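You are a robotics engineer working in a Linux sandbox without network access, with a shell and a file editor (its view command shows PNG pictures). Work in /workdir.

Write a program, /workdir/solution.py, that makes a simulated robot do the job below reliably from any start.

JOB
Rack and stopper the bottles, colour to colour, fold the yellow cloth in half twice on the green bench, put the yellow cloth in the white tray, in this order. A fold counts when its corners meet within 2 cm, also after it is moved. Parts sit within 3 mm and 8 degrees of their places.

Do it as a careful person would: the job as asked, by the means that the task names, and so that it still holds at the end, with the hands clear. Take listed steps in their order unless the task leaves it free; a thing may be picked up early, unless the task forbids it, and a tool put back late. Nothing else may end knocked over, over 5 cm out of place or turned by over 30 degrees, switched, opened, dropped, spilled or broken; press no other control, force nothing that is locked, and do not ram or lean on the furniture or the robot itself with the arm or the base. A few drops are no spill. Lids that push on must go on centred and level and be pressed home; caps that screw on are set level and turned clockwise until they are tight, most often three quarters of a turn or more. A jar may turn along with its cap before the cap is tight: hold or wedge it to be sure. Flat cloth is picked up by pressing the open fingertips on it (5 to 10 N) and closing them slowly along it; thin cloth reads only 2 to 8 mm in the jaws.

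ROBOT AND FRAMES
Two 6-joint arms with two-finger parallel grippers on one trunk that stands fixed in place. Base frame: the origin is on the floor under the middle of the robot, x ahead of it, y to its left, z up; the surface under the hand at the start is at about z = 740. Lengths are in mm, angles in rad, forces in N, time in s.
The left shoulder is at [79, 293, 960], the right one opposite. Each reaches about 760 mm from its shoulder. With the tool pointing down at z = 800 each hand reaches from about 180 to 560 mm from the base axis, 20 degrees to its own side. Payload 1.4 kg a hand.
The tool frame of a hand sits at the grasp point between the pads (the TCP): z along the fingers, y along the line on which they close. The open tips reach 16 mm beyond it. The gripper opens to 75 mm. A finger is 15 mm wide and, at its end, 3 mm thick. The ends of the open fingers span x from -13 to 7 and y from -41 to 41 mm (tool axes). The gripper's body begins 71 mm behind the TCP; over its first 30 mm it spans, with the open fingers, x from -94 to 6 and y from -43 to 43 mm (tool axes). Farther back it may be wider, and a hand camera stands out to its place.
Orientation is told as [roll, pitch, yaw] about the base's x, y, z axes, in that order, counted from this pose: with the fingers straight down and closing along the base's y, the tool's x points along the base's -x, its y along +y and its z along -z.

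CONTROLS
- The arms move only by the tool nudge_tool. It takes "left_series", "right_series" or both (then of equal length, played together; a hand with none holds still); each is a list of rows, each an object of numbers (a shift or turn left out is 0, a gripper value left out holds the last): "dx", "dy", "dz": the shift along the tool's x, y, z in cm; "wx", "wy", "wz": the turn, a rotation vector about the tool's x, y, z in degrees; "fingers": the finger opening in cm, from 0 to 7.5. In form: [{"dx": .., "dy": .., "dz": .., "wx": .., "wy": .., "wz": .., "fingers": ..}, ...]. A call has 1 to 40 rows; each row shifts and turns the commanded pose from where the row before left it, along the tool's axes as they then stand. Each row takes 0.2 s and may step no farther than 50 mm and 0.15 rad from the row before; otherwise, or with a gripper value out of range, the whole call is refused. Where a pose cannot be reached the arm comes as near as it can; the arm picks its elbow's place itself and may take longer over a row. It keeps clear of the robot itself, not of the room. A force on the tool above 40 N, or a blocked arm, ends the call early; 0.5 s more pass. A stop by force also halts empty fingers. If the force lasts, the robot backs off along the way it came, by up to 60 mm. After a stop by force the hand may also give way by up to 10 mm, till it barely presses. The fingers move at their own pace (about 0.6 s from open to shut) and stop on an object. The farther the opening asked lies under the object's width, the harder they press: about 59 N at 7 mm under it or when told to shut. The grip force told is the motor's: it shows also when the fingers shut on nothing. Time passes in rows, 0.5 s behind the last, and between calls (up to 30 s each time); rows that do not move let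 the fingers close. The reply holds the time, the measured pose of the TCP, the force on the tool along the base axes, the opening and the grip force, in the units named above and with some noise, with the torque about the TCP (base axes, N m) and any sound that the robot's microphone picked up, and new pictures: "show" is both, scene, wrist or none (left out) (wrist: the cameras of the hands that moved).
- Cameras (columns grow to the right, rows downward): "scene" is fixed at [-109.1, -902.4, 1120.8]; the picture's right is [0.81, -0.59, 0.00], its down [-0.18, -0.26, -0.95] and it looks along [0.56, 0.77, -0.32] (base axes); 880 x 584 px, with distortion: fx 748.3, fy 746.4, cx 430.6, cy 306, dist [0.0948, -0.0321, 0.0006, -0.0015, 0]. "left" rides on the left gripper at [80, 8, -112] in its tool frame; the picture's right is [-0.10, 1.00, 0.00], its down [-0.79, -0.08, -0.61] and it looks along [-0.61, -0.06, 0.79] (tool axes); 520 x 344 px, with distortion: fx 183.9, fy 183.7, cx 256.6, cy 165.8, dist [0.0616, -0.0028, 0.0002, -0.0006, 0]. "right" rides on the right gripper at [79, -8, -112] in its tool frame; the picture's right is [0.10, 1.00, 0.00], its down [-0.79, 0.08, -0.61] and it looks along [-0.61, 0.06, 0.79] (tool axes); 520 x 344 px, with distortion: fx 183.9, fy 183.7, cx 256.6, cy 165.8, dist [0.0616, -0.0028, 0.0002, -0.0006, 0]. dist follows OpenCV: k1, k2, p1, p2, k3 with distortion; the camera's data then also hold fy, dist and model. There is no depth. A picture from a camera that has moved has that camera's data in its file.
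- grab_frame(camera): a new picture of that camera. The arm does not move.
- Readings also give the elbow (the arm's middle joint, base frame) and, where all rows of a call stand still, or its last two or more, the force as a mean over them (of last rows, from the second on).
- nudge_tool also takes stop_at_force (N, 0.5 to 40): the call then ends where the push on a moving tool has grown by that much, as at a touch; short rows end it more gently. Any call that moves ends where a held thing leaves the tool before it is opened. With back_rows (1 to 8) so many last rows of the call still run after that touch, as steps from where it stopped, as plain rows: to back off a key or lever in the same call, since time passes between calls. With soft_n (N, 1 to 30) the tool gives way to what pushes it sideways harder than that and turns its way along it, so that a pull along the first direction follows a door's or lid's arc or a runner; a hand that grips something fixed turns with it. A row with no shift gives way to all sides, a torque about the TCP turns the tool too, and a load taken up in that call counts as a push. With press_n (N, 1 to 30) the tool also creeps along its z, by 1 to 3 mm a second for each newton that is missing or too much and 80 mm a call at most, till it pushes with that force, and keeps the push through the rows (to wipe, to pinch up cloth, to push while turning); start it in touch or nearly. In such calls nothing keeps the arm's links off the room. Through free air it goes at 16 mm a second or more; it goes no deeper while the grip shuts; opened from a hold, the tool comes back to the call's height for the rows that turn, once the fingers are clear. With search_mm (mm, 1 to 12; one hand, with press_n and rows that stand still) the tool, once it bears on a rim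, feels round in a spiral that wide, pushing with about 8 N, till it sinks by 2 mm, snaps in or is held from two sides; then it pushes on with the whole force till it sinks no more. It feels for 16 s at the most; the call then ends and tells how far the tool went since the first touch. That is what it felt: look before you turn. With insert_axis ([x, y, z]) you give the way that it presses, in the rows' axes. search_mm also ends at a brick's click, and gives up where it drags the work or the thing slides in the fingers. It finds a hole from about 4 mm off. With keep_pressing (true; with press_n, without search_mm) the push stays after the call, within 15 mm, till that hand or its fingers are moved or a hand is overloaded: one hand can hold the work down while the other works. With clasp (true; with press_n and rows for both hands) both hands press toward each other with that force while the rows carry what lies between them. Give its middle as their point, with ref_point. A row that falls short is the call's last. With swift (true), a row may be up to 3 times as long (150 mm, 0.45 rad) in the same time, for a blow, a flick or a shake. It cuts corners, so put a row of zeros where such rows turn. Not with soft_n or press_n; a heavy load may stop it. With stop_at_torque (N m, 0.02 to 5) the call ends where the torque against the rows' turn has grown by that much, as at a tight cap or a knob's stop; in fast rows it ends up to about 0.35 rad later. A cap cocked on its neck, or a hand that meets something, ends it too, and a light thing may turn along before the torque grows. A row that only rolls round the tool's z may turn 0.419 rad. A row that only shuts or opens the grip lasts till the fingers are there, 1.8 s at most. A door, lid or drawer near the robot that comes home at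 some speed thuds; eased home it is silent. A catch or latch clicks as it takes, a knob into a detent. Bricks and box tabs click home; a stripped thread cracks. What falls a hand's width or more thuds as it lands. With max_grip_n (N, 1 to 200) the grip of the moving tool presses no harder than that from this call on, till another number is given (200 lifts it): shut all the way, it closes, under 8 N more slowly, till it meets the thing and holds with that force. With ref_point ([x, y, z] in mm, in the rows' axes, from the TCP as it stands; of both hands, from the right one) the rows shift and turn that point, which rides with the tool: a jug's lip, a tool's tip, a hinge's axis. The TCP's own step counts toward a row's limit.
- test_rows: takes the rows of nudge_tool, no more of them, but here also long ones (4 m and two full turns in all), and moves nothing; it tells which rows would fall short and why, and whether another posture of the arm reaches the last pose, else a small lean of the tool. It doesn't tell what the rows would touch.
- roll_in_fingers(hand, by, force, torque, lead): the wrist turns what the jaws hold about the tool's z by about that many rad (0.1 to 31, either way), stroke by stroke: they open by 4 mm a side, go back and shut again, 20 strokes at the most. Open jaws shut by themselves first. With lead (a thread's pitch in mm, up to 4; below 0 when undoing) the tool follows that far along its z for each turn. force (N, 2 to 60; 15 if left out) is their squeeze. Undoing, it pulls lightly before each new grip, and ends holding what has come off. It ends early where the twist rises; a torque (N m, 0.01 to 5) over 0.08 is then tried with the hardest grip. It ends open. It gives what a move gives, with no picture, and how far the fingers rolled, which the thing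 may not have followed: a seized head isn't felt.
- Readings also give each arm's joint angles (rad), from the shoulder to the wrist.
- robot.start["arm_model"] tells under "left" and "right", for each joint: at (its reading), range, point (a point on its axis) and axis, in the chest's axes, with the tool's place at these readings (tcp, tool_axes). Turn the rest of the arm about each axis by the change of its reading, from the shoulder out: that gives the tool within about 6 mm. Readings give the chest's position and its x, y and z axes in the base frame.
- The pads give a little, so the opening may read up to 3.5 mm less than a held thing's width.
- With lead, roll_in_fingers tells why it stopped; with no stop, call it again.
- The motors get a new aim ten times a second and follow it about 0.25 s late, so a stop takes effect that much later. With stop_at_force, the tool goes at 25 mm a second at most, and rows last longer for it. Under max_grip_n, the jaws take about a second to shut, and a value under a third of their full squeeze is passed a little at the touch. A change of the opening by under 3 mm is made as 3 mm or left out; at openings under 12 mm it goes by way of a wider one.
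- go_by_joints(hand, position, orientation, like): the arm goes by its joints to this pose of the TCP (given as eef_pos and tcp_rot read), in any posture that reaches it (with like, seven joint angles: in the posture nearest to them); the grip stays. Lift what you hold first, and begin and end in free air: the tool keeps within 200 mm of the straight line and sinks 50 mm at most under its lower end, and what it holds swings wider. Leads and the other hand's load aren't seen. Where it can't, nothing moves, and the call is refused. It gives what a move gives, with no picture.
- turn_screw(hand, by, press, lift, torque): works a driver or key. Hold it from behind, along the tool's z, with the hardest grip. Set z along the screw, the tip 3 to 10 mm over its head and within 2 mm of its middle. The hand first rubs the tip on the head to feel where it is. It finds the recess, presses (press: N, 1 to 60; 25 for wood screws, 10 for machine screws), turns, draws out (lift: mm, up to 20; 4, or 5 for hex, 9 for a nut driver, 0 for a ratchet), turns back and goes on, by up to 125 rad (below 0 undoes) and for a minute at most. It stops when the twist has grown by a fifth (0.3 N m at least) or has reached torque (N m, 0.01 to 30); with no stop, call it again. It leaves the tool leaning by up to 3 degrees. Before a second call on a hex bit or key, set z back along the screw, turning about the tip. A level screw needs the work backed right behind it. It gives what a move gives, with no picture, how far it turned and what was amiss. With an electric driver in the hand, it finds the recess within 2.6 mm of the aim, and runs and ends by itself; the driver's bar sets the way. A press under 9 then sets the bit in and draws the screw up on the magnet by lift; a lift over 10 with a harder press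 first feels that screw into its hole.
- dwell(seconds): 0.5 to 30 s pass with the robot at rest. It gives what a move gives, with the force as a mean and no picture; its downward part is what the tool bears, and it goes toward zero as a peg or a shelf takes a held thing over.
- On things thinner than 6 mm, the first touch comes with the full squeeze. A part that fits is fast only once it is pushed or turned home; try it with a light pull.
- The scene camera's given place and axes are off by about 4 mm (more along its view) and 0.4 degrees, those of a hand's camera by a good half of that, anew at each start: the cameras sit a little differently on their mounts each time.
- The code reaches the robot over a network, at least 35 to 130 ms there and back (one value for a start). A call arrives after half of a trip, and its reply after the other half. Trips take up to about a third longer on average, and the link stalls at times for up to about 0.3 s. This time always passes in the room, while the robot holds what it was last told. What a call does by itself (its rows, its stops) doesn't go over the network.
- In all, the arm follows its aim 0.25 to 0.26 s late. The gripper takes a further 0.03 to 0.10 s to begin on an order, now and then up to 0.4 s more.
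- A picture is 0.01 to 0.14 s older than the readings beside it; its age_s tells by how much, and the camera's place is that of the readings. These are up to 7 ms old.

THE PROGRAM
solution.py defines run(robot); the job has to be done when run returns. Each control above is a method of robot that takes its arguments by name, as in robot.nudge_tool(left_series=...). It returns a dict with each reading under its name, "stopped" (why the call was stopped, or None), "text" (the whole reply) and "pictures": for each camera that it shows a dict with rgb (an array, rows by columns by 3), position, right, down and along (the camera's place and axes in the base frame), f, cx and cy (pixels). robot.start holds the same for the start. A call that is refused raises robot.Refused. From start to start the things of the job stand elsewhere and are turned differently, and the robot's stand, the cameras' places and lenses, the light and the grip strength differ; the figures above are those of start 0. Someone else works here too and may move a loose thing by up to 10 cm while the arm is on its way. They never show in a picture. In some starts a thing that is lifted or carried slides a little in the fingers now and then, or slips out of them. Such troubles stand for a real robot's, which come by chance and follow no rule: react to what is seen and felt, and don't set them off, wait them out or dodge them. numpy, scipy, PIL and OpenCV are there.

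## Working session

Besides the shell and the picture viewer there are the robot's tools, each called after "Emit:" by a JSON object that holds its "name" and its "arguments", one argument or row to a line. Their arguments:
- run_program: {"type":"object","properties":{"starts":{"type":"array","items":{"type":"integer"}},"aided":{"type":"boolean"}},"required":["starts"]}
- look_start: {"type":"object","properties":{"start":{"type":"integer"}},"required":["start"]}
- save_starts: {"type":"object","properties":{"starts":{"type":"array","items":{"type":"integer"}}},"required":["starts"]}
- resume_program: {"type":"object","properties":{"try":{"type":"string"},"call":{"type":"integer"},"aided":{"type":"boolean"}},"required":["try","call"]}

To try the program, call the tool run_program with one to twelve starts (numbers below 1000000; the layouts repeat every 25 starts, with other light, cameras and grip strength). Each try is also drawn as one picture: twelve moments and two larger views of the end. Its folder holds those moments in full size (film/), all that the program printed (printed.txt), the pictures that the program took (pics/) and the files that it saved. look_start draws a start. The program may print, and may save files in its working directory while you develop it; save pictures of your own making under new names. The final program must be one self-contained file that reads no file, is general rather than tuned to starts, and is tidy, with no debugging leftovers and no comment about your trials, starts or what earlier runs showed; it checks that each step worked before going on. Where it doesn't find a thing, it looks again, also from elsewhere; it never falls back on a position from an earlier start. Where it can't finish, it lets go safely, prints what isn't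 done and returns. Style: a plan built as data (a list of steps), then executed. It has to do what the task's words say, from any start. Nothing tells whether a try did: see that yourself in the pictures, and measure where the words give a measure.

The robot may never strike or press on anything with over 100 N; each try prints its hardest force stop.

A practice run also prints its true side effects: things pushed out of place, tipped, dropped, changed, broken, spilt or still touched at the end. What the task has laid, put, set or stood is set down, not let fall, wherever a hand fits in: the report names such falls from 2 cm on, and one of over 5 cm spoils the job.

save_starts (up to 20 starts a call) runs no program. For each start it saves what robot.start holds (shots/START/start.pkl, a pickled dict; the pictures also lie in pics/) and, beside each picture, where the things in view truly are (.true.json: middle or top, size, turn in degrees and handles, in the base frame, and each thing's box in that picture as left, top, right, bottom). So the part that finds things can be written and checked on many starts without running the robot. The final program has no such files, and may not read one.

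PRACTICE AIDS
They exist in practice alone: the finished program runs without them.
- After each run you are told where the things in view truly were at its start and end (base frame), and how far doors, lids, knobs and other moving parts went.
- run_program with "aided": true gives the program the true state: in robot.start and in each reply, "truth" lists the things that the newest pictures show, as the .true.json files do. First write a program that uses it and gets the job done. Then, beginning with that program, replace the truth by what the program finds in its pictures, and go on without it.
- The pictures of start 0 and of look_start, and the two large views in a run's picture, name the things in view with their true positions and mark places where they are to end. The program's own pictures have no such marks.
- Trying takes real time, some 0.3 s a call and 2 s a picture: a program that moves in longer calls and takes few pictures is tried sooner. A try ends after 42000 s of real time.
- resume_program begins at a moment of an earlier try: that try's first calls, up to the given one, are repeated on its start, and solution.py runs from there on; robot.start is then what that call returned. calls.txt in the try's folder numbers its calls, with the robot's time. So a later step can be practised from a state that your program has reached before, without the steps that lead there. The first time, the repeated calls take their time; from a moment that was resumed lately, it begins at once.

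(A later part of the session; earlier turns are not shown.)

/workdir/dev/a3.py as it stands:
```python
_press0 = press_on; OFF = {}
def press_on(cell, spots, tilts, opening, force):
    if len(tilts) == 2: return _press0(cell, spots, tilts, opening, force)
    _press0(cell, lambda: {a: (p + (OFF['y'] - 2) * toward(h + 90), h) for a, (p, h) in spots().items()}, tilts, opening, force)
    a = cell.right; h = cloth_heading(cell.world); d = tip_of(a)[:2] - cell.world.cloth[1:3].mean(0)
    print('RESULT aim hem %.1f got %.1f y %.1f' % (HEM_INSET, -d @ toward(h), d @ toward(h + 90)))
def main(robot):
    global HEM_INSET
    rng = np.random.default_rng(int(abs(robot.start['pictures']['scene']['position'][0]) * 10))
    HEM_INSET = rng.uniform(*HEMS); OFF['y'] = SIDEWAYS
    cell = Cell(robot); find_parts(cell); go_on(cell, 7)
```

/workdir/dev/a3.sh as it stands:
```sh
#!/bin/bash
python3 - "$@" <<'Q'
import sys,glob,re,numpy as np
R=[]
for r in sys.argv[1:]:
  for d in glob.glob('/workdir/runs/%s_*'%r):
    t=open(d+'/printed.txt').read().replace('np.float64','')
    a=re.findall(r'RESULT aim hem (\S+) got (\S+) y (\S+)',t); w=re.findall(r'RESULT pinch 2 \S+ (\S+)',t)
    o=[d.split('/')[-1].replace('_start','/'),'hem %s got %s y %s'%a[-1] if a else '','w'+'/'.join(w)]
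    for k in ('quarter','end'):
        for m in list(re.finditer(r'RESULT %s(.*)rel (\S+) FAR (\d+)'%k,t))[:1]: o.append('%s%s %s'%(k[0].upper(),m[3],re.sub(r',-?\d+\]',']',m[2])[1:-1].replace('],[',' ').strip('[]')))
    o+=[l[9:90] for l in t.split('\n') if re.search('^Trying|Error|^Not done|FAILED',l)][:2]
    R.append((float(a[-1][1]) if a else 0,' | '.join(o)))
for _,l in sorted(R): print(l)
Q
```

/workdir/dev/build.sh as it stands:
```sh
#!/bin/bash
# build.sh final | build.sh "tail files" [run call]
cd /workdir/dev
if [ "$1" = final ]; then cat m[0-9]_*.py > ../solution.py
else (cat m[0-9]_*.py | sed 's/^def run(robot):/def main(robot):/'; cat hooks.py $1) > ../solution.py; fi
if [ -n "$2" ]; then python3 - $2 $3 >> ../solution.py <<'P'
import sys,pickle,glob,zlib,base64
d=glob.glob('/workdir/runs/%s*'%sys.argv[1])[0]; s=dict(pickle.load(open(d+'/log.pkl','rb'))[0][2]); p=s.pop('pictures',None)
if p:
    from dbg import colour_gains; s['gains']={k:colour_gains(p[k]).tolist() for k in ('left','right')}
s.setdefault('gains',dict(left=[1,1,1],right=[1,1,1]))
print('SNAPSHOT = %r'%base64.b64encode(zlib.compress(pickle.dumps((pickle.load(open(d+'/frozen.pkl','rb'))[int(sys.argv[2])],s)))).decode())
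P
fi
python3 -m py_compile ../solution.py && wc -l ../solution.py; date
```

Emit:
{"name": "run_program", "arguments": {
  "starts": [424,425,426,427,428,429,430,431,432,433,434,435],
  "aided": true
}}

```text
start 424: the program ran to its end; ended at 200 s after 102 calls; force stops 0; side effects: none; picture: runs/159_start424/film.png
truly, at the start (base frame, mm): bottle rack middle [440.0, 260.0, 753.0], turned -90.0 degrees; red density bottle middle [630.0, 179.0, 783.0], turned -95.0 degrees; red stopper middle [567.0, 257.0, 765.0], turned -95.0 degrees; blue density bottle middle [643.0, 322.0, 783.0], turned -95.0 degrees; blue stopper middle [561.0, 185.0, 765.0], turned -95.0 degrees; black density bottle middle [637.0, 251.0, 783.0], turned -95.0 degrees; black stopper middle [574.0, 329.0, 765.0], turned -95.0 degrees; yellow cloth middle [514.0, -60.0, 741.0], its own corners [[367.0, -226.0, 741.0], [664.0, -229.0, 742.0], [662.0, 110.0, 741.0], [364.0, 106.0, 746.0]], 100% lying open; green bench top [520.0, -60.0, 740.0], turned -90.0 degrees; cloth tray top [510.0, -390.0, 744.0], turned -90.0 degrees
truly, at the end (base frame, mm): bottle rack middle [440.0, 260.0, 753.0], turned -90.0 degrees; red density bottle middle [630.0, 179.0, 783.0], turned -95.0 degrees; red stopper middle [567.0, 257.0, 765.0], turned -95.0 degrees; blue density bottle middle [643.0, 322.0, 783.0], turned -95.0 degrees; blue stopper middle [561.0, 185.0, 765.0], turned -95.0 degrees; black density bottle middle [637.0, 251.0, 783.0], turned -95.0 degrees; black stopper middle [574.0, 329.0, 765.0], turned -95.0 degrees; yellow cloth middle [509.0, -394.0, 748.0], its own corners [[573.0, -314.0, 746.0], [582.0, -318.0, 745.0], [587.0, -316.0, 748.0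], [583.0, -314.0, 747.0]], 27% lying open; green bench top [520.0, -60.0, 740.0], turned -90.0 degrees; cloth tray top [510.0, -390.0, 744.0], turned -90.0 degrees; white tray middle [510.0, -390.0, 752.0], turned -90.0 degrees; density bottle leaflet middle [789.0, -133.0, 873.0], turned -88.0 degrees

start 425: the program ran to its end; ended at 224 s after 112 calls; force stops 0; side effects: none; picture: runs/159_start425/film.png
truly, at the start (base frame, mm): bottle rack middle [440.0, 160.0, 753.0], turned -90.0 degrees; red density bottle middle [638.0, 95.0, 783.0], turned -90.0 degrees; red stopper middle [569.0, 167.0, 765.0], turned -90.0 degrees; blue density bottle middle [639.0, 239.0, 783.0], turned -90.0 degrees; blue stopper middle [568.0, 95.0, 765.0], turned -90.0 degrees; black density bottle middle [639.0, 167.0, 783.0], turned -90.0 degrees; black stopper middle [569.0, 239.0, 765.0], turned -90.0 degrees; yellow cloth middle [514.0, -160.0, 741.0], its own corners [[367.0, -326.0, 741.0], [664.0, -329.0, 742.0], [662.0, 10.0, 741.0], [364.0, 6.0, 746.0]], 100% lying open; green bench top [520.0, -160.0, 740.0], turned -90.0 degrees; cloth tray top [510.0, -490.0, 744.0], turned -90.0 degrees
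truly, at the end (base frame, mm): bottle rack middle [440.0, 160.0, 753.0], turned -90.0 degrees; red density bottle middle [638.0, 95.0, 783.0], turned -90.0 degrees; red stopper middle [569.0, 167.0, 765.0], turned -90.0 degrees; blue density bottle middle [639.0, 239.0, 783.0], turned -90.0 degrees; blue stopper middle [568.0, 95.0, 765.0], turned -90.0 degrees; black density bottle middle [639.0, 167.0, 783.0], turned -90.0 degrees; black stopper middle [569.0, 239.0, 765.0], turned -90.0 degrees; yellow cloth middle [520.0, -503.0, 748.0], its own corners [[610.0, -442.0, 747.0], [614.0, -444.0, 745.0], [597.0, -433.0, 748.0], [595.0, -431.0, 747.0]], 27% lying open; green bench top [520.0, -160.0, 740.0], turned -90.0 degrees; cloth tray top [510.0, -490.0, 744.0], turned -90.0 degrees; white tray middle [510.0, -490.0, 752.0], turned -90.0 degrees
truly, parts that move: chest of test sheets this monday drawer slides from 0 (shut) to 260 (open) mm: 0 at the start, 0 to 0 on the way, 0 at the end

start 426: the program ran to its end; ended at 211 s after 108 calls; force stops 0; side effects: none; picture: runs/159_start426/film.png
truly, at the start (base frame, mm): bottle rack middle [440.0, 310.0, 753.0], turned -90.0 degrees; red density bottle middle [626.0, 237.0, 783.0], turned -90.0 degrees; red stopper middle [556.0, 309.0, 765.0], turned -90.0 degrees; blue density bottle middle [626.0, 381.0, 783.0], turned -90.0 degrees; blue stopper middle [556.0, 237.0, 765.0], turned -90.0 degrees; black density bottle middle [626.0, 309.0, 783.0], turned -90.0 degrees; black stopper middle [556.0, 381.0, 765.0], turned -90.0 degrees; yellow cloth middle [514.0, -10.0, 741.0], its own corners [[367.0, -176.0, 741.0], [664.0, -179.0, 742.0], [662.0, 160.0, 741.0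], [364.0, 156.0, 746.0]], 100% lying open; green bench top [520.0, -10.0, 740.0], turned -90.0 degrees; cloth tray top [510.0, -340.0, 744.0], turned -90.0 degrees; bottle tray middle [596.0, 309.0, 748.0], turned -90.0 degrees; white tray middle [510.0, -340.0, 752.0], turned -90.0 degrees
truly, at the end (base frame, mm): bottle rack middle [440.0, 310.0, 753.0], turned -90.0 degrees; red density bottle middle [626.0, 237.0, 783.0], turned -90.0 degrees; red stopper middle [556.0, 309.0, 765.0], turned -90.0 degrees; blue density bottle middle [626.0, 381.0, 783.0], turned -90.0 degrees; blue stopper middle [556.0, 237.0, 765.0], turned -90.0 degrees; black density bottle middle [626.0, 309.0, 783.0], turned -90.0 degrees; black stopper middle [556.0, 381.0, 765.0], turned -90.0 degrees; yellow cloth middle [509.0, -344.0, 748.0], its own corners [[566.0, -256.0, 746.0], [572.0, -260.0, 745.0], [589.0, -271.0, 745.0], [566.0, -254.0, 748.0]], 28% lying open; green bench top [520.0, -10.0, 740.0], turned -90.0 degrees; cloth tray top [510.0, -340.0, 744.0], turned -90.0 degrees; white tray middle [510.0, -340.0, 752.0], turned -90.0 degrees; bottle tray middle [596.0, 309.0, 748.0], turned -90.0 degrees
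truly, parts that move: chest of test sheets this monday drawer slides from 0 (shut) to 260 (open) mm: 0 at the start, 0 to 0 on the way, 0 at the end; chest of test sheets this tuesday drawer slides from 0 (shut) to 260 (open) mm: 0 at the start, 0 to 0 on the way, 0 at the end

start 427: the program ran to its end; ended at 196 s after 102 calls; force stops 0; side effects: none; picture: runs/159_start427/film.png
truly, at the start (base frame, mm): bottle rack middle [440.0, 260.0, 753.0], turned -90.0 degrees; red density bottle middle [637.0, 177.0, 783.0], turned -90.0 degrees; red stopper middle [568.0, 249.0, 765.0], turned -90.0 degrees; blue density bottle middle [638.0, 321.0, 783.0], turned -90.0 degrees; blue stopper middle [567.0, 177.0, 765.0], turned -90.0 degrees; black density bottle middle [638.0, 249.0, 783.0], turned -90.0 degrees; black stopper middle [568.0, 321.0, 765.0], turned -90.0 degrees; yellow cloth middle [514.0, -60.0, 741.0], its own corners [[367.0, -226.0, 741.0], [664.0, -229.0, 742.0], [662.0, 110.0, 741.0], [364.0, 106.0, 746.0]], 100% lying open; green bench top [520.0, -60.0, 740.0], turned -90.0 degrees; cloth tray top [510.0, -390.0, 744.0], turned -90.0 degrees; bottle tray middle [608.0, 249.0, 748.0], turned -90.0 degrees; white tray middle [510.0, -390.0, 752.0], turned -90.0 degrees
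truly, at the end (base frame, mm): bottle rack middle [440.0, 260.0, 753.0], turned -90.0 degrees; red density bottle middle [637.0, 177.0, 783.0], turned -90.0 degrees; red stopper middle [568.0, 249.0, 765.0], turned -90.0 degrees; blue stopper middle [567.0, 177.0, 765.0], turned -90.0 degrees; black density bottle middle [638.0, 249.0, 783.0], turned -90.0 degrees; black stopper middle [568.0, 321.0, 765.0], turned -90.0 degrees; yellow cloth middle [511.0, -396.0, 748.0], its own corners [[579.0, -316.0, 747.0], [586.0, -321.0, 745.0], [590.0, -319.0, 750.0], [578.0, -314.0, 748.0]], 27% lying open; green bench top [520.0, -60.0, 740.0], turned -90.0 degrees; cloth tray top [510.0, -390.0, 744.0], turned -90.0 degrees; white tray middle [510.0, -390.0, 752.0], turned -90.0 degrees
truly, parts that move: chest of test sheets this monday drawer slides from 0 (shut) to 260 (open) mm: 0 at the start, 0 to 0 on the way, 0 at the end

start 428: the program ran to its end; ended at 225 s after 108 calls; force stops 0; side effects: none; picture: runs/159_start428/film.png
truly, at the start (base frame, mm): bottle rack middle [440.0, 210.0, 753.0], turned -90.0 degrees; red density bottle middle [641.0, 131.0, 783.0], turned -86.0 degrees; red stopper middle [566.0, 198.0, 765.0], turned -86.0 degrees; blue density bottle middle [631.0, 275.0, 783.0], turned -86.0 degrees; blue stopper middle [571.0, 126.0, 765.0], turned -86.0 degrees; black density bottle middle [636.0, 203.0, 783.0], turned -86.0 degrees; black stopper middle [561.0, 270.0, 765.0], turned -86.0 degrees; yellow cloth middle [514.0, -110.0, 741.0], its own corners [[367.0, -276.0, 741.0], [664.0, -279.0, 742.0], [662.0, 60.0, 741.0], [364.0, 56.0, 746.0]], 100% lying open; green bench top [520.0, -110.0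, 740.0], turned -90.0 degrees; cloth tray top [510.0, -440.0, 744.0], turned -90.0 degrees; white tray middle [510.0, -440.0, 752.0], turned -90.0 degrees
truly, at the end (base frame, mm): bottle rack middle [440.0, 210.0, 753.0], turned -90.0 degrees; red density bottle middle [641.0, 131.0, 783.0], turned -86.0 degrees; red stopper middle [566.0, 198.0, 765.0], turned -86.0 degrees; blue density bottle middle [631.0, 275.0, 783.0], turned -86.0 degrees; blue stopper middle [571.0, 126.0, 765.0], turned -86.0 degrees; black density bottle middle [636.0, 203.0, 783.0], turned -86.0 degrees; black stopper middle [561.0, 270.0, 765.0], turned -86.0 degrees; yellow cloth middle [524.0, -449.0, 748.0], its own corners [[591.0, -371.0, 747.0], [598.0, -375.0, 745.0], [614.0, -385.0, 745.0], [604.0, -375.0, 745.0]], 28% lying open; green bench top [520.0, -110.0, 740.0], turned -90.0 degrees; cloth tray top [510.0, -440.0, 744.0], turned -90.0 degrees; white tray middle [510.0, -440.0, 752.0], turned -90.0 degrees
truly, parts that move: chest of test sheets this monday drawer slides from 0 (shut) to 260 (open) mm: 0 at the start, 0 to 0 on the way, 0 at the end; chest of test sheets this tuesday drawer slides from 0 (shut) to 260 (open) mm: 0 at the start, 0 to 0 on the way, 0 at the end

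start 429: the program ran to its end; ended at 221 s after 122 calls; force stops 0; side effects: none; picture: runs/159_start429/film.png
truly, at the start (base frame, mm): bottle rack middle [440.0, 260.0, 753.0], turned -90.0 degrees; red density bottle middle [624.0, 176.0, 783.0], turned -89.0 degrees; red stopper middle [553.0, 247.0, 765.0], turned -89.0 degrees; blue density bottle middle [622.0, 320.0, 783.0], turned -89.0 degrees; blue stopper middle [554.0, 175.0, 765.0], turned -89.0 degrees; black density bottle middle [623.0, 248.0, 783.0], turned -89.0 degrees; black stopper middle [552.0, 319.0, 765.0], turned -89.0 degrees; yellow cloth middle [514.0, -60.0, 741.0], its own corners [[367.0, -226.0, 741.0], [664.0, -229.0, 742.0], [662.0, 110.0, 741.0], [364.0, 106.0, 746.0]], 100% lying open; green bench top [520.0, -60.0, 740.0], turned -90.0 degrees; cloth tray top [510.0, -390.0, 744.0], turned -90.0 degrees; bottle tray middle [593.0, 247.0, 748.0], turned -89.0 degrees
truly, at the end (base frame, mm): bottle rack middle [440.0, 260.0, 753.0], turned -90.0 degrees; red density bottle middle [624.0, 176.0, 783.0], turned -89.0 degrees; red stopper middle [553.0, 247.0, 765.0], turned -89.0 degrees; blue density bottle middle [622.0, 320.0, 783.0], turned -89.0 degrees; blue stopper middle [554.0, 175.0, 765.0], turned -89.0 degrees; black density bottle middle [623.0, 248.0, 783.0], turned -89.0 degrees; black stopper middle [552.0, 319.0, 765.0], turned -89.0 degrees; yellow cloth middle [509.0, -397.0, 748.0], its own corners [[573.0, -317.0, 747.0], [582.0, -321.0, 745.0], [585.0, -319.0, 749.0], [581.0, -317.0, 748.0]], 27% lying open; green bench top [520.0, -60.0, 740.0], turned -90.0 degrees; cloth tray top [510.0, -390.0, 744.0], turned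 -90.0 degrees; white tray middle [510.0, -390.0, 752.0], turned -90.0 degrees
truly, parts that move: chest of test sheets this monday drawer slides from 0 (shut) to 260 (open) mm: 0 at the start, 0 to 0 on the way, 0 at the end; chest of test sheets this tuesday drawer slides from 0 (shut) to 260 (open) mm: 0 at the start, 0 to 0 on the way, 0 at the end

start 430: the program ran to its end; ended at 214 s after 111 calls; force stops 0; side effects: none; picture: runs/159_start430/film.png
truly, at the start (base frame, mm): bottle rack middle [440.0, 360.0, 753.0], turned -90.0 degrees; red density bottle middle [620.0, 288.0, 783.0], turned -90.0 degrees; red stopper middle [550.0, 360.0, 765.0], turned -90.0 degrees; blue density bottle middle [620.0, 432.0, 783.0], turned -90.0 degrees; blue stopper middle [550.0, 288.0, 765.0], turned -90.0 degrees; black density bottle middle [620.0, 360.0, 783.0], turned -90.0 degrees; black stopper middle [550.0, 432.0, 765.0], turned -90.0 degrees; yellow cloth middle [514.0, 40.0, 741.0], its own corners [[367.0, -126.0, 741.0], [664.0, -129.0, 742.0], [662.0, 210.0, 741.0], [364.0, 206.0, 746.0]], 100% lying open; green bench top [520.0, 40.0, 740.0], turned -90.0 degrees; cloth tray top [510.0, -290.0, 744.0], turned -90.0 degrees; bottle tray middle [590.0, 360.0, 748.0], turned -90.0 degrees; white tray middle [510.0, -290.0, 752.0], turned -90.0 degrees
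truly, at the end (base frame, mm): bottle rack middle [440.0, 360.0, 753.0], turned -90.0 degrees; red density bottle middle [620.0, 288.0, 783.0], turned -90.0 degrees; red stopper middle [550.0, 360.0, 765.0], turned -90.0 degrees; blue density bottle middle [620.0, 432.0, 783.0], turned -90.0 degrees; blue stopper middle [550.0, 288.0, 765.0], turned -90.0 degrees; black density bottle middle [620.0, 360.0, 783.0], turned -90.0 degrees; black stopper middle [550.0, 432.0, 765.0], turned -90.0 degrees; yellow cloth middle [511.0, -296.0, 748.0], its own corners [[591.0, -222.0, 747.0], [593.0, -223.0, 745.0], [581.0, -218.0, 749.0], [578.0, -217.0, 748.0]], 28% lying open; green bench top [520.0, 40.0, 740.0], turned -90.0 degrees; cloth tray top [510.0, -290.0, 744.0], turned -90.0 degrees; white tray middle [510.0, -290.0, 752.0], turned -90.0 degrees; bottle tray middle [590.0, 360.0, 748.0], turned -90.0 degrees; density bottle leaflet middle [784.0, -31.0, 873.0], turned -89.0 degrees
truly, parts that move: chest of test sheets this monday drawer slides from 0 (shut) to 260 (open) mm: 0 at the start, 0 to 0 on the way, 0 at the end; chest of test sheets this tuesday drawer slides from 0 (shut) to 260 (open) mm: 0 at the start, 0 to 0 on the way, 0 at the end

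start 431: the program ran to its end; ended at 208 s after 102 calls; force stops 0; side effects: none; picture: runs/159_start431/film.png
truly, at the start (base frame, mm): bottle rack middle [440.0, 310.0, 753.0], turned -90.0 degrees; red density bottle middle [626.0, 231.0, 783.0], turned -89.0 degrees; red stopper middle [555.0, 303.0, 765.0], turned -89.0 degrees; blue density bottle middle [624.0, 375.0, 783.0], turned -89.0 degrees; blue stopper middle [556.0, 231.0, 765.0], turned -89.0 degrees; black density bottle middle [625.0, 303.0, 783.0], turned -89.0 degrees; black stopper middle [554.0, 375.0, 765.0], turned -89.0 degrees; yellow cloth middle [514.0, -10.0, 741.0], its own corners [[367.0, -176.0, 741.0], [664.0, -179.0, 742.0], [662.0, 160.0, 741.0], [364.0, 156.0, 746.0]], 100% lying open; green bench top [520.0, -10.0, 740.0], turned -90.0 degrees; cloth tray top [510.0, -340.0, 744.0], turned -90.0 degrees; bottle tray middle [595.0, 303.0, 748.0], turned -89.0 degrees; white tray middle [510.0, -340.0, 752.0], turned -90.0 degrees
truly, at the end (base frame, mm): bottle rack middle [440.0, 310.0, 753.0], turned -90.0 degrees; red density bottle middle [626.0, 231.0, 783.0], turned -89.0 degrees; red stopper middle [555.0, 303.0, 765.0], turned -89.0 degrees; blue density bottle middle [624.0, 375.0, 783.0], turned -89.0 degrees; blue stopper middle [556.0, 231.0, 765.0], turned -89.0 degrees; black density bottle middle [625.0, 303.0, 783.0], turned -89.0 degrees; black stopper middle [554.0, 375.0, 765.0], turned -89.0 degrees; yellow cloth middle [509.0, -344.0, 748.0], its own corners [[579.0, -269.0, 746.0], [584.0, -270.0, 745.0], [587.0, -267.0, 750.0], [586.0, -268.0, 748.0]], 26% lying open; green bench top [520.0, -10.0, 740.0], turned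 -90.0 degrees; cloth tray top [510.0, -340.0, 744.0], turned -90.0 degrees; white tray middle [510.0, -340.0, 752.0], turned -90.0 degrees; bottle tray middle [595.0, 303.0, 748.0], turned -89.0 degrees

start 432: the program ran to its end; ended at 194 s after 101 calls; force stops 0; side effects: none; picture: runs/159_start432/film.png
truly, at the start (base frame, mm): bottle rack middle [440.0, 360.0, 753.0], turned -90.0 degrees; red density bottle middle [622.0, 281.0, 783.0], turned -92.0 degrees; red stopper middle [554.0, 355.0, 765.0], turned -92.0 degrees; blue density bottle middle [626.0, 425.0, 783.0], turned -92.0 degrees; blue stopper middle [552.0, 284.0, 765.0], turned -92.0 degrees; black density bottle middle [624.0, 353.0, 783.0], turned -92.0 degrees; black stopper middle [556.0, 427.0, 765.0], turned -92.0 degrees; yellow cloth middle [514.0, 40.0, 741.0], its own corners [[367.0, -126.0, 741.0], [664.0, -129.0, 742.0], [662.0, 210.0, 741.0], [364.0, 206.0, 746.0]], 100% lying open; green bench top [520.0, 40.0, 740.0], turned -90.0 degrees; cloth tray top [510.0, -290.0, 744.0], turned -90.0 degrees; bottle tray middle [594.0, 354.0, 748.0], turned -92.0 degrees; white tray middle [510.0, -290.0, 752.0], turned -90.0 degrees
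truly, at the end (base frame, mm): bottle rack middle [440.0, 360.0, 753.0], turned -90.0 degrees; red density bottle middle [622.0, 281.0, 783.0], turned -92.0 degrees; red stopper middle [554.0, 355.0, 765.0], turned -92.0 degrees; blue density bottle middle [626.0, 425.0, 783.0], turned -92.0 degrees; blue stopper middle [552.0, 284.0, 765.0], turned -92.0 degrees; black density bottle middle [624.0, 353.0, 783.0], turned -92.0 degrees; black stopper middle [556.0, 427.0, 765.0], turned -92.0 degrees; yellow cloth middle [513.0, -297.0, 748.0], its own corners [[591.0, -228.0, 747.0], [596.0, -230.0, 745.0], [587.0, -218.0, 748.0], [585.0, -219.0, 747.0]], 27% lying open; green bench top [520.0, 40.0, 740.0], turned -90.0 degrees; cloth tray top [510.0, -290.0, 744.0], turned -90.0 degrees; white tray middle [510.0, -290.0, 752.0], turned -90.0 degrees; bottle tray middle [594.0, 354.0, 748.0], turned -92.0 degrees

start 433: the program ran to its end; ended at 218 s after 102 calls; force stops 0; side effects: none; picture: runs/159_start433/film.png
truly, at the start (base frame, mm): bottle rack middle [440.0, 210.0, 753.0], turned -90.0 degrees; red density bottle middle [632.0, 119.0, 783.0], turned -90.0 degrees; red stopper middle [562.0, 191.0, 765.0], turned -90.0 degrees; blue density bottle middle [631.0, 263.0, 783.0], turned -90.0 degrees; blue stopper middle [562.0, 119.0, 765.0], turned -90.0 degrees; black density bottle middle [632.0, 191.0, 783.0], turned -90.0 degrees; black stopper middle [561.0, 263.0, 765.0], turned -90.0 degrees; yellow cloth middle [514.0, -110.0, 741.0], its own corners [[367.0, -276.0, 741.0], [664.0, -279.0, 742.0], [662.0, 60.0, 741.0], [364.0, 56.0, 746.0]], 100% lying open; green bench top [520.0, -110.0, 740.0], turned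 -90.0 degrees; cloth tray top [510.0, -440.0, 744.0], turned -90.0 degrees; white tray middle [510.0, -440.0, 752.0], turned -90.0 degrees
truly, at the end (base frame, mm): bottle rack middle [440.0, 210.0, 753.0], turned -90.0 degrees; red density bottle middle [632.0, 119.0, 783.0], turned -90.0 degrees; red stopper middle [562.0, 191.0, 765.0], turned -90.0 degrees; blue density bottle middle [631.0, 263.0, 783.0], turned -90.0 degrees; blue stopper middle [562.0, 119.0, 765.0], turned -90.0 degrees; black density bottle middle [632.0, 191.0, 783.0], turned -90.0 degrees; black stopper middle [561.0, 263.0, 765.0], turned -90.0 degrees; yellow cloth middle [510.0, -446.0, 748.0], its own corners [[577.0, -364.0, 745.0], [581.0, -370.0, 745.0], [581.0, -367.0, 748.0], [578.0, -364.0, 747.0]], 26% lying open; green bench top [520.0, -110.0, 740.0], turned -90.0 degrees; cloth tray top [510.0, -440.0, 744.0], turned -90.0 degrees; white tray middle [510.0, -440.0, 752.0], turned -90.0 degrees

start 434: the program ran to its end; ended at 213 s after 106 calls; force stops 0; side effects: none; picture: runs/159_start434/film.png
truly, at the start (base frame, mm): bottle rack middle [440.0, 310.0, 753.0], turned -90.0 degrees; red density bottle middle [639.0, 221.0, 783.0], turned -87.0 degrees; red stopper middle [565.0, 289.0, 765.0], turned -87.0 degrees; blue density bottle middle [631.0, 365.0, 783.0], turned -87.0 degrees; blue stopper middle [569.0, 217.0, 765.0], turned -87.0 degrees; black density bottle middle [635.0, 293.0, 783.0], turned -87.0 degrees; black stopper middle [561.0, 361.0, 765.0], turned -87.0 degrees; yellow cloth middle [514.0, -10.0, 741.0], its own corners [[367.0, -176.0, 741.0], [664.0, -179.0, 742.0], [662.0, 160.0, 741.0], [364.0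, 156.0, 746.0]], 100% lying open; green bench top [520.0, -10.0, 740.0], turned -90.0 degrees; cloth tray top [510.0, -340.0, 744.0], turned -90.0 degrees; white tray middle [510.0, -340.0, 752.0], turned -90.0 degrees
truly, at the end (base frame, mm): bottle rack middle [440.0, 310.0, 753.0], turned -90.0 degrees; red density bottle middle [639.0, 221.0, 783.0], turned -87.0 degrees; red stopper middle [565.0, 289.0, 765.0], turned -87.0 degrees; blue density bottle middle [631.0, 365.0, 783.0], turned -87.0 degrees; blue stopper middle [569.0, 217.0, 765.0], turned -87.0 degrees; black density bottle middle [635.0, 293.0, 783.0], turned -87.0 degrees; black stopper middle [561.0, 361.0, 765.0], turned -87.0 degrees; yellow cloth middle [511.0, -343.0, 749.0], its own corners [[565.0, -255.0, 746.0], [598.0, -274.0, 745.0], [580.0, -263.0, 748.0], [573.0, -257.0, 746.0]], 28% lying open; green bench top [520.0, -10.0, 740.0], turned -90.0 degrees; cloth tray top [510.0, -340.0, 744.0], turned -90.0 degrees; white tray middle [510.0, -340.0, 752.0], turned -90.0 degrees

start 435: the program ran to its end; ended at 226 s after 116 calls; force stops 0; side effects: none; picture: runs/159_start435/film.png
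truly, at the start (base frame, mm): bottle rack middle [440.0, 260.0, 753.0], turned -90.0 degrees; red density bottle middle [639.0, 187.0, 783.0], turned -89.0 degrees; red stopper middle [567.0, 257.0, 765.0], turned -89.0 degrees; blue density bottle middle [635.0, 331.0, 783.0], turned -89.0 degrees; blue stopper middle [569.0, 185.0, 765.0], turned -89.0 degrees; black density bottle middle [637.0, 259.0, 783.0], turned -89.0 degrees; black stopper middle [565.0, 329.0, 765.0], turned -89.0 degrees; yellow cloth middle [514.0, -60.0, 741.0], its own corners [[367.0, -226.0, 741.0], [664.0, -229.0, 742.0], [662.0, 110.0, 741.0], [364.0, 106.0, 746.0]], 100% lying open; green bench top [520.0, -60.0, 740.0], turned -90.0 degrees; cloth tray top [510.0, -390.0, 744.0], turned -90.0 degrees; white tray middle [510.0, -390.0, 752.0], turned -90.0 degrees
truly, at the end (base frame, mm): bottle rack middle [440.0, 260.0, 753.0], turned -90.0 degrees; red density bottle middle [639.0, 187.0, 783.0], turned -89.0 degrees; red stopper middle [567.0, 257.0, 765.0], turned -89.0 degrees; blue density bottle middle [635.0, 331.0, 783.0], turned -89.0 degrees; blue stopper middle [569.0, 185.0, 765.0], turned -89.0 degrees; black density bottle middle [637.0, 259.0, 783.0], turned -89.0 degrees; black stopper middle [565.0, 329.0, 765.0], turned -89.0 degrees; yellow cloth middle [514.0, -400.0, 748.0], its own corners [[577.0, -316.0, 746.0], [582.0, -318.0, 745.0], [587.0, -319.0, 749.0], [582.0, -316.0, 747.0]], 27% lying open; green bench top [520.0, -60.0, 740.0], turned -90.0 degrees; cloth tray top [510.0, -390.0, 744.0], turned -90.0 degrees; white tray middle [510.0, -390.0, 752.0], turned -90.0 degrees
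truly, parts that move: chest of test sheets this monday drawer slides from 0 (shut) to 260 (open) mm: 0 at the start, 0 to 0 on the way, 0 at the end
```

```bash
cd /workdir/dev; ./a3.sh $(ls ../runs | tail -1 | cut -c1-3)
```

```text
159/435 | hem 42.9 got 40.4 y 5.1 | w3.7 | Q10 -8,1 -2,-5 2,2 | E11 -5,0 0,-2 5,-3
159/432 | hem 41.5 got 41.7 y 3.5 | w3.0 | Q18 1,-8 8,-15 2,2 | E16 6,-9 11,-11 2,1
159/430 | hem 42.5 got 41.9 y 4.3 | w4.3 | Q22 11,-17 13,-18 2,0 | E16 13,-5 15,-6 3,-1
159/425 | hem 43.2 got 42.8 y 3.4 | w3.3 | Q31 14,-22 19,-25 2,-1 | E23 15,-11 19,-13 2,-2
159/424 | hem 40.8 got 43.0 y 2.7 | w4.8 | Q14 -12,1 -2,-9 2,-2 | E14 -10,0 -1,-4 4,-2
159/429 | hem 43.6 got 43.1 y 4.6 | w3.2 | Q14 -9,1 1,-9 2,1 | E12 -8,0 1,-4 4,-2
159/433 | hem 45.5 got 43.7 y 3.4 | w3.6 | Q69 1,-26 -28,-46 19,4 | E7 -1,0 3,-6 3,-3
159/434 | hem 45.1 got 43.7 y 3.3 | w3.5 | Q40 -7,3 14,-31 1,-5 | E38 -8,2 25,-17 7,-6
159/427 | hem 43.4 got 45.2 y 3.3 | w4.0 | Q16 0,-1 6,-14 8,-8 | E13 1,-2 8,-7 12,-5
159/431 | hem 46.0 got 45.4 y 4.4 | w6.9 | Q11 -8,0 0,-5 3,1 | E9 -7,-1 -2,-2 1,1
159/428 | hem 45.4 got 45.7 y 3.1 | w4.0 | Q23 -12,7 -6,-1 4,-9 | E27 -13,4 -6,0 10,-10
159/426 | hem 47.9 got 47.9 y 3.6 | w4.6 | Q30 -2,-4 3,-13 16,-25 | E29 0,-2 6,-6 23,-17
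```

```bash
cd /workdir/dev; echo "HEMS, SIDEWAYS = (31, 39), 2" > par.py; ./build.sh "par.py a3.py"
```

```text
2100 ../solution.py
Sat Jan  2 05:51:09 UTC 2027
```

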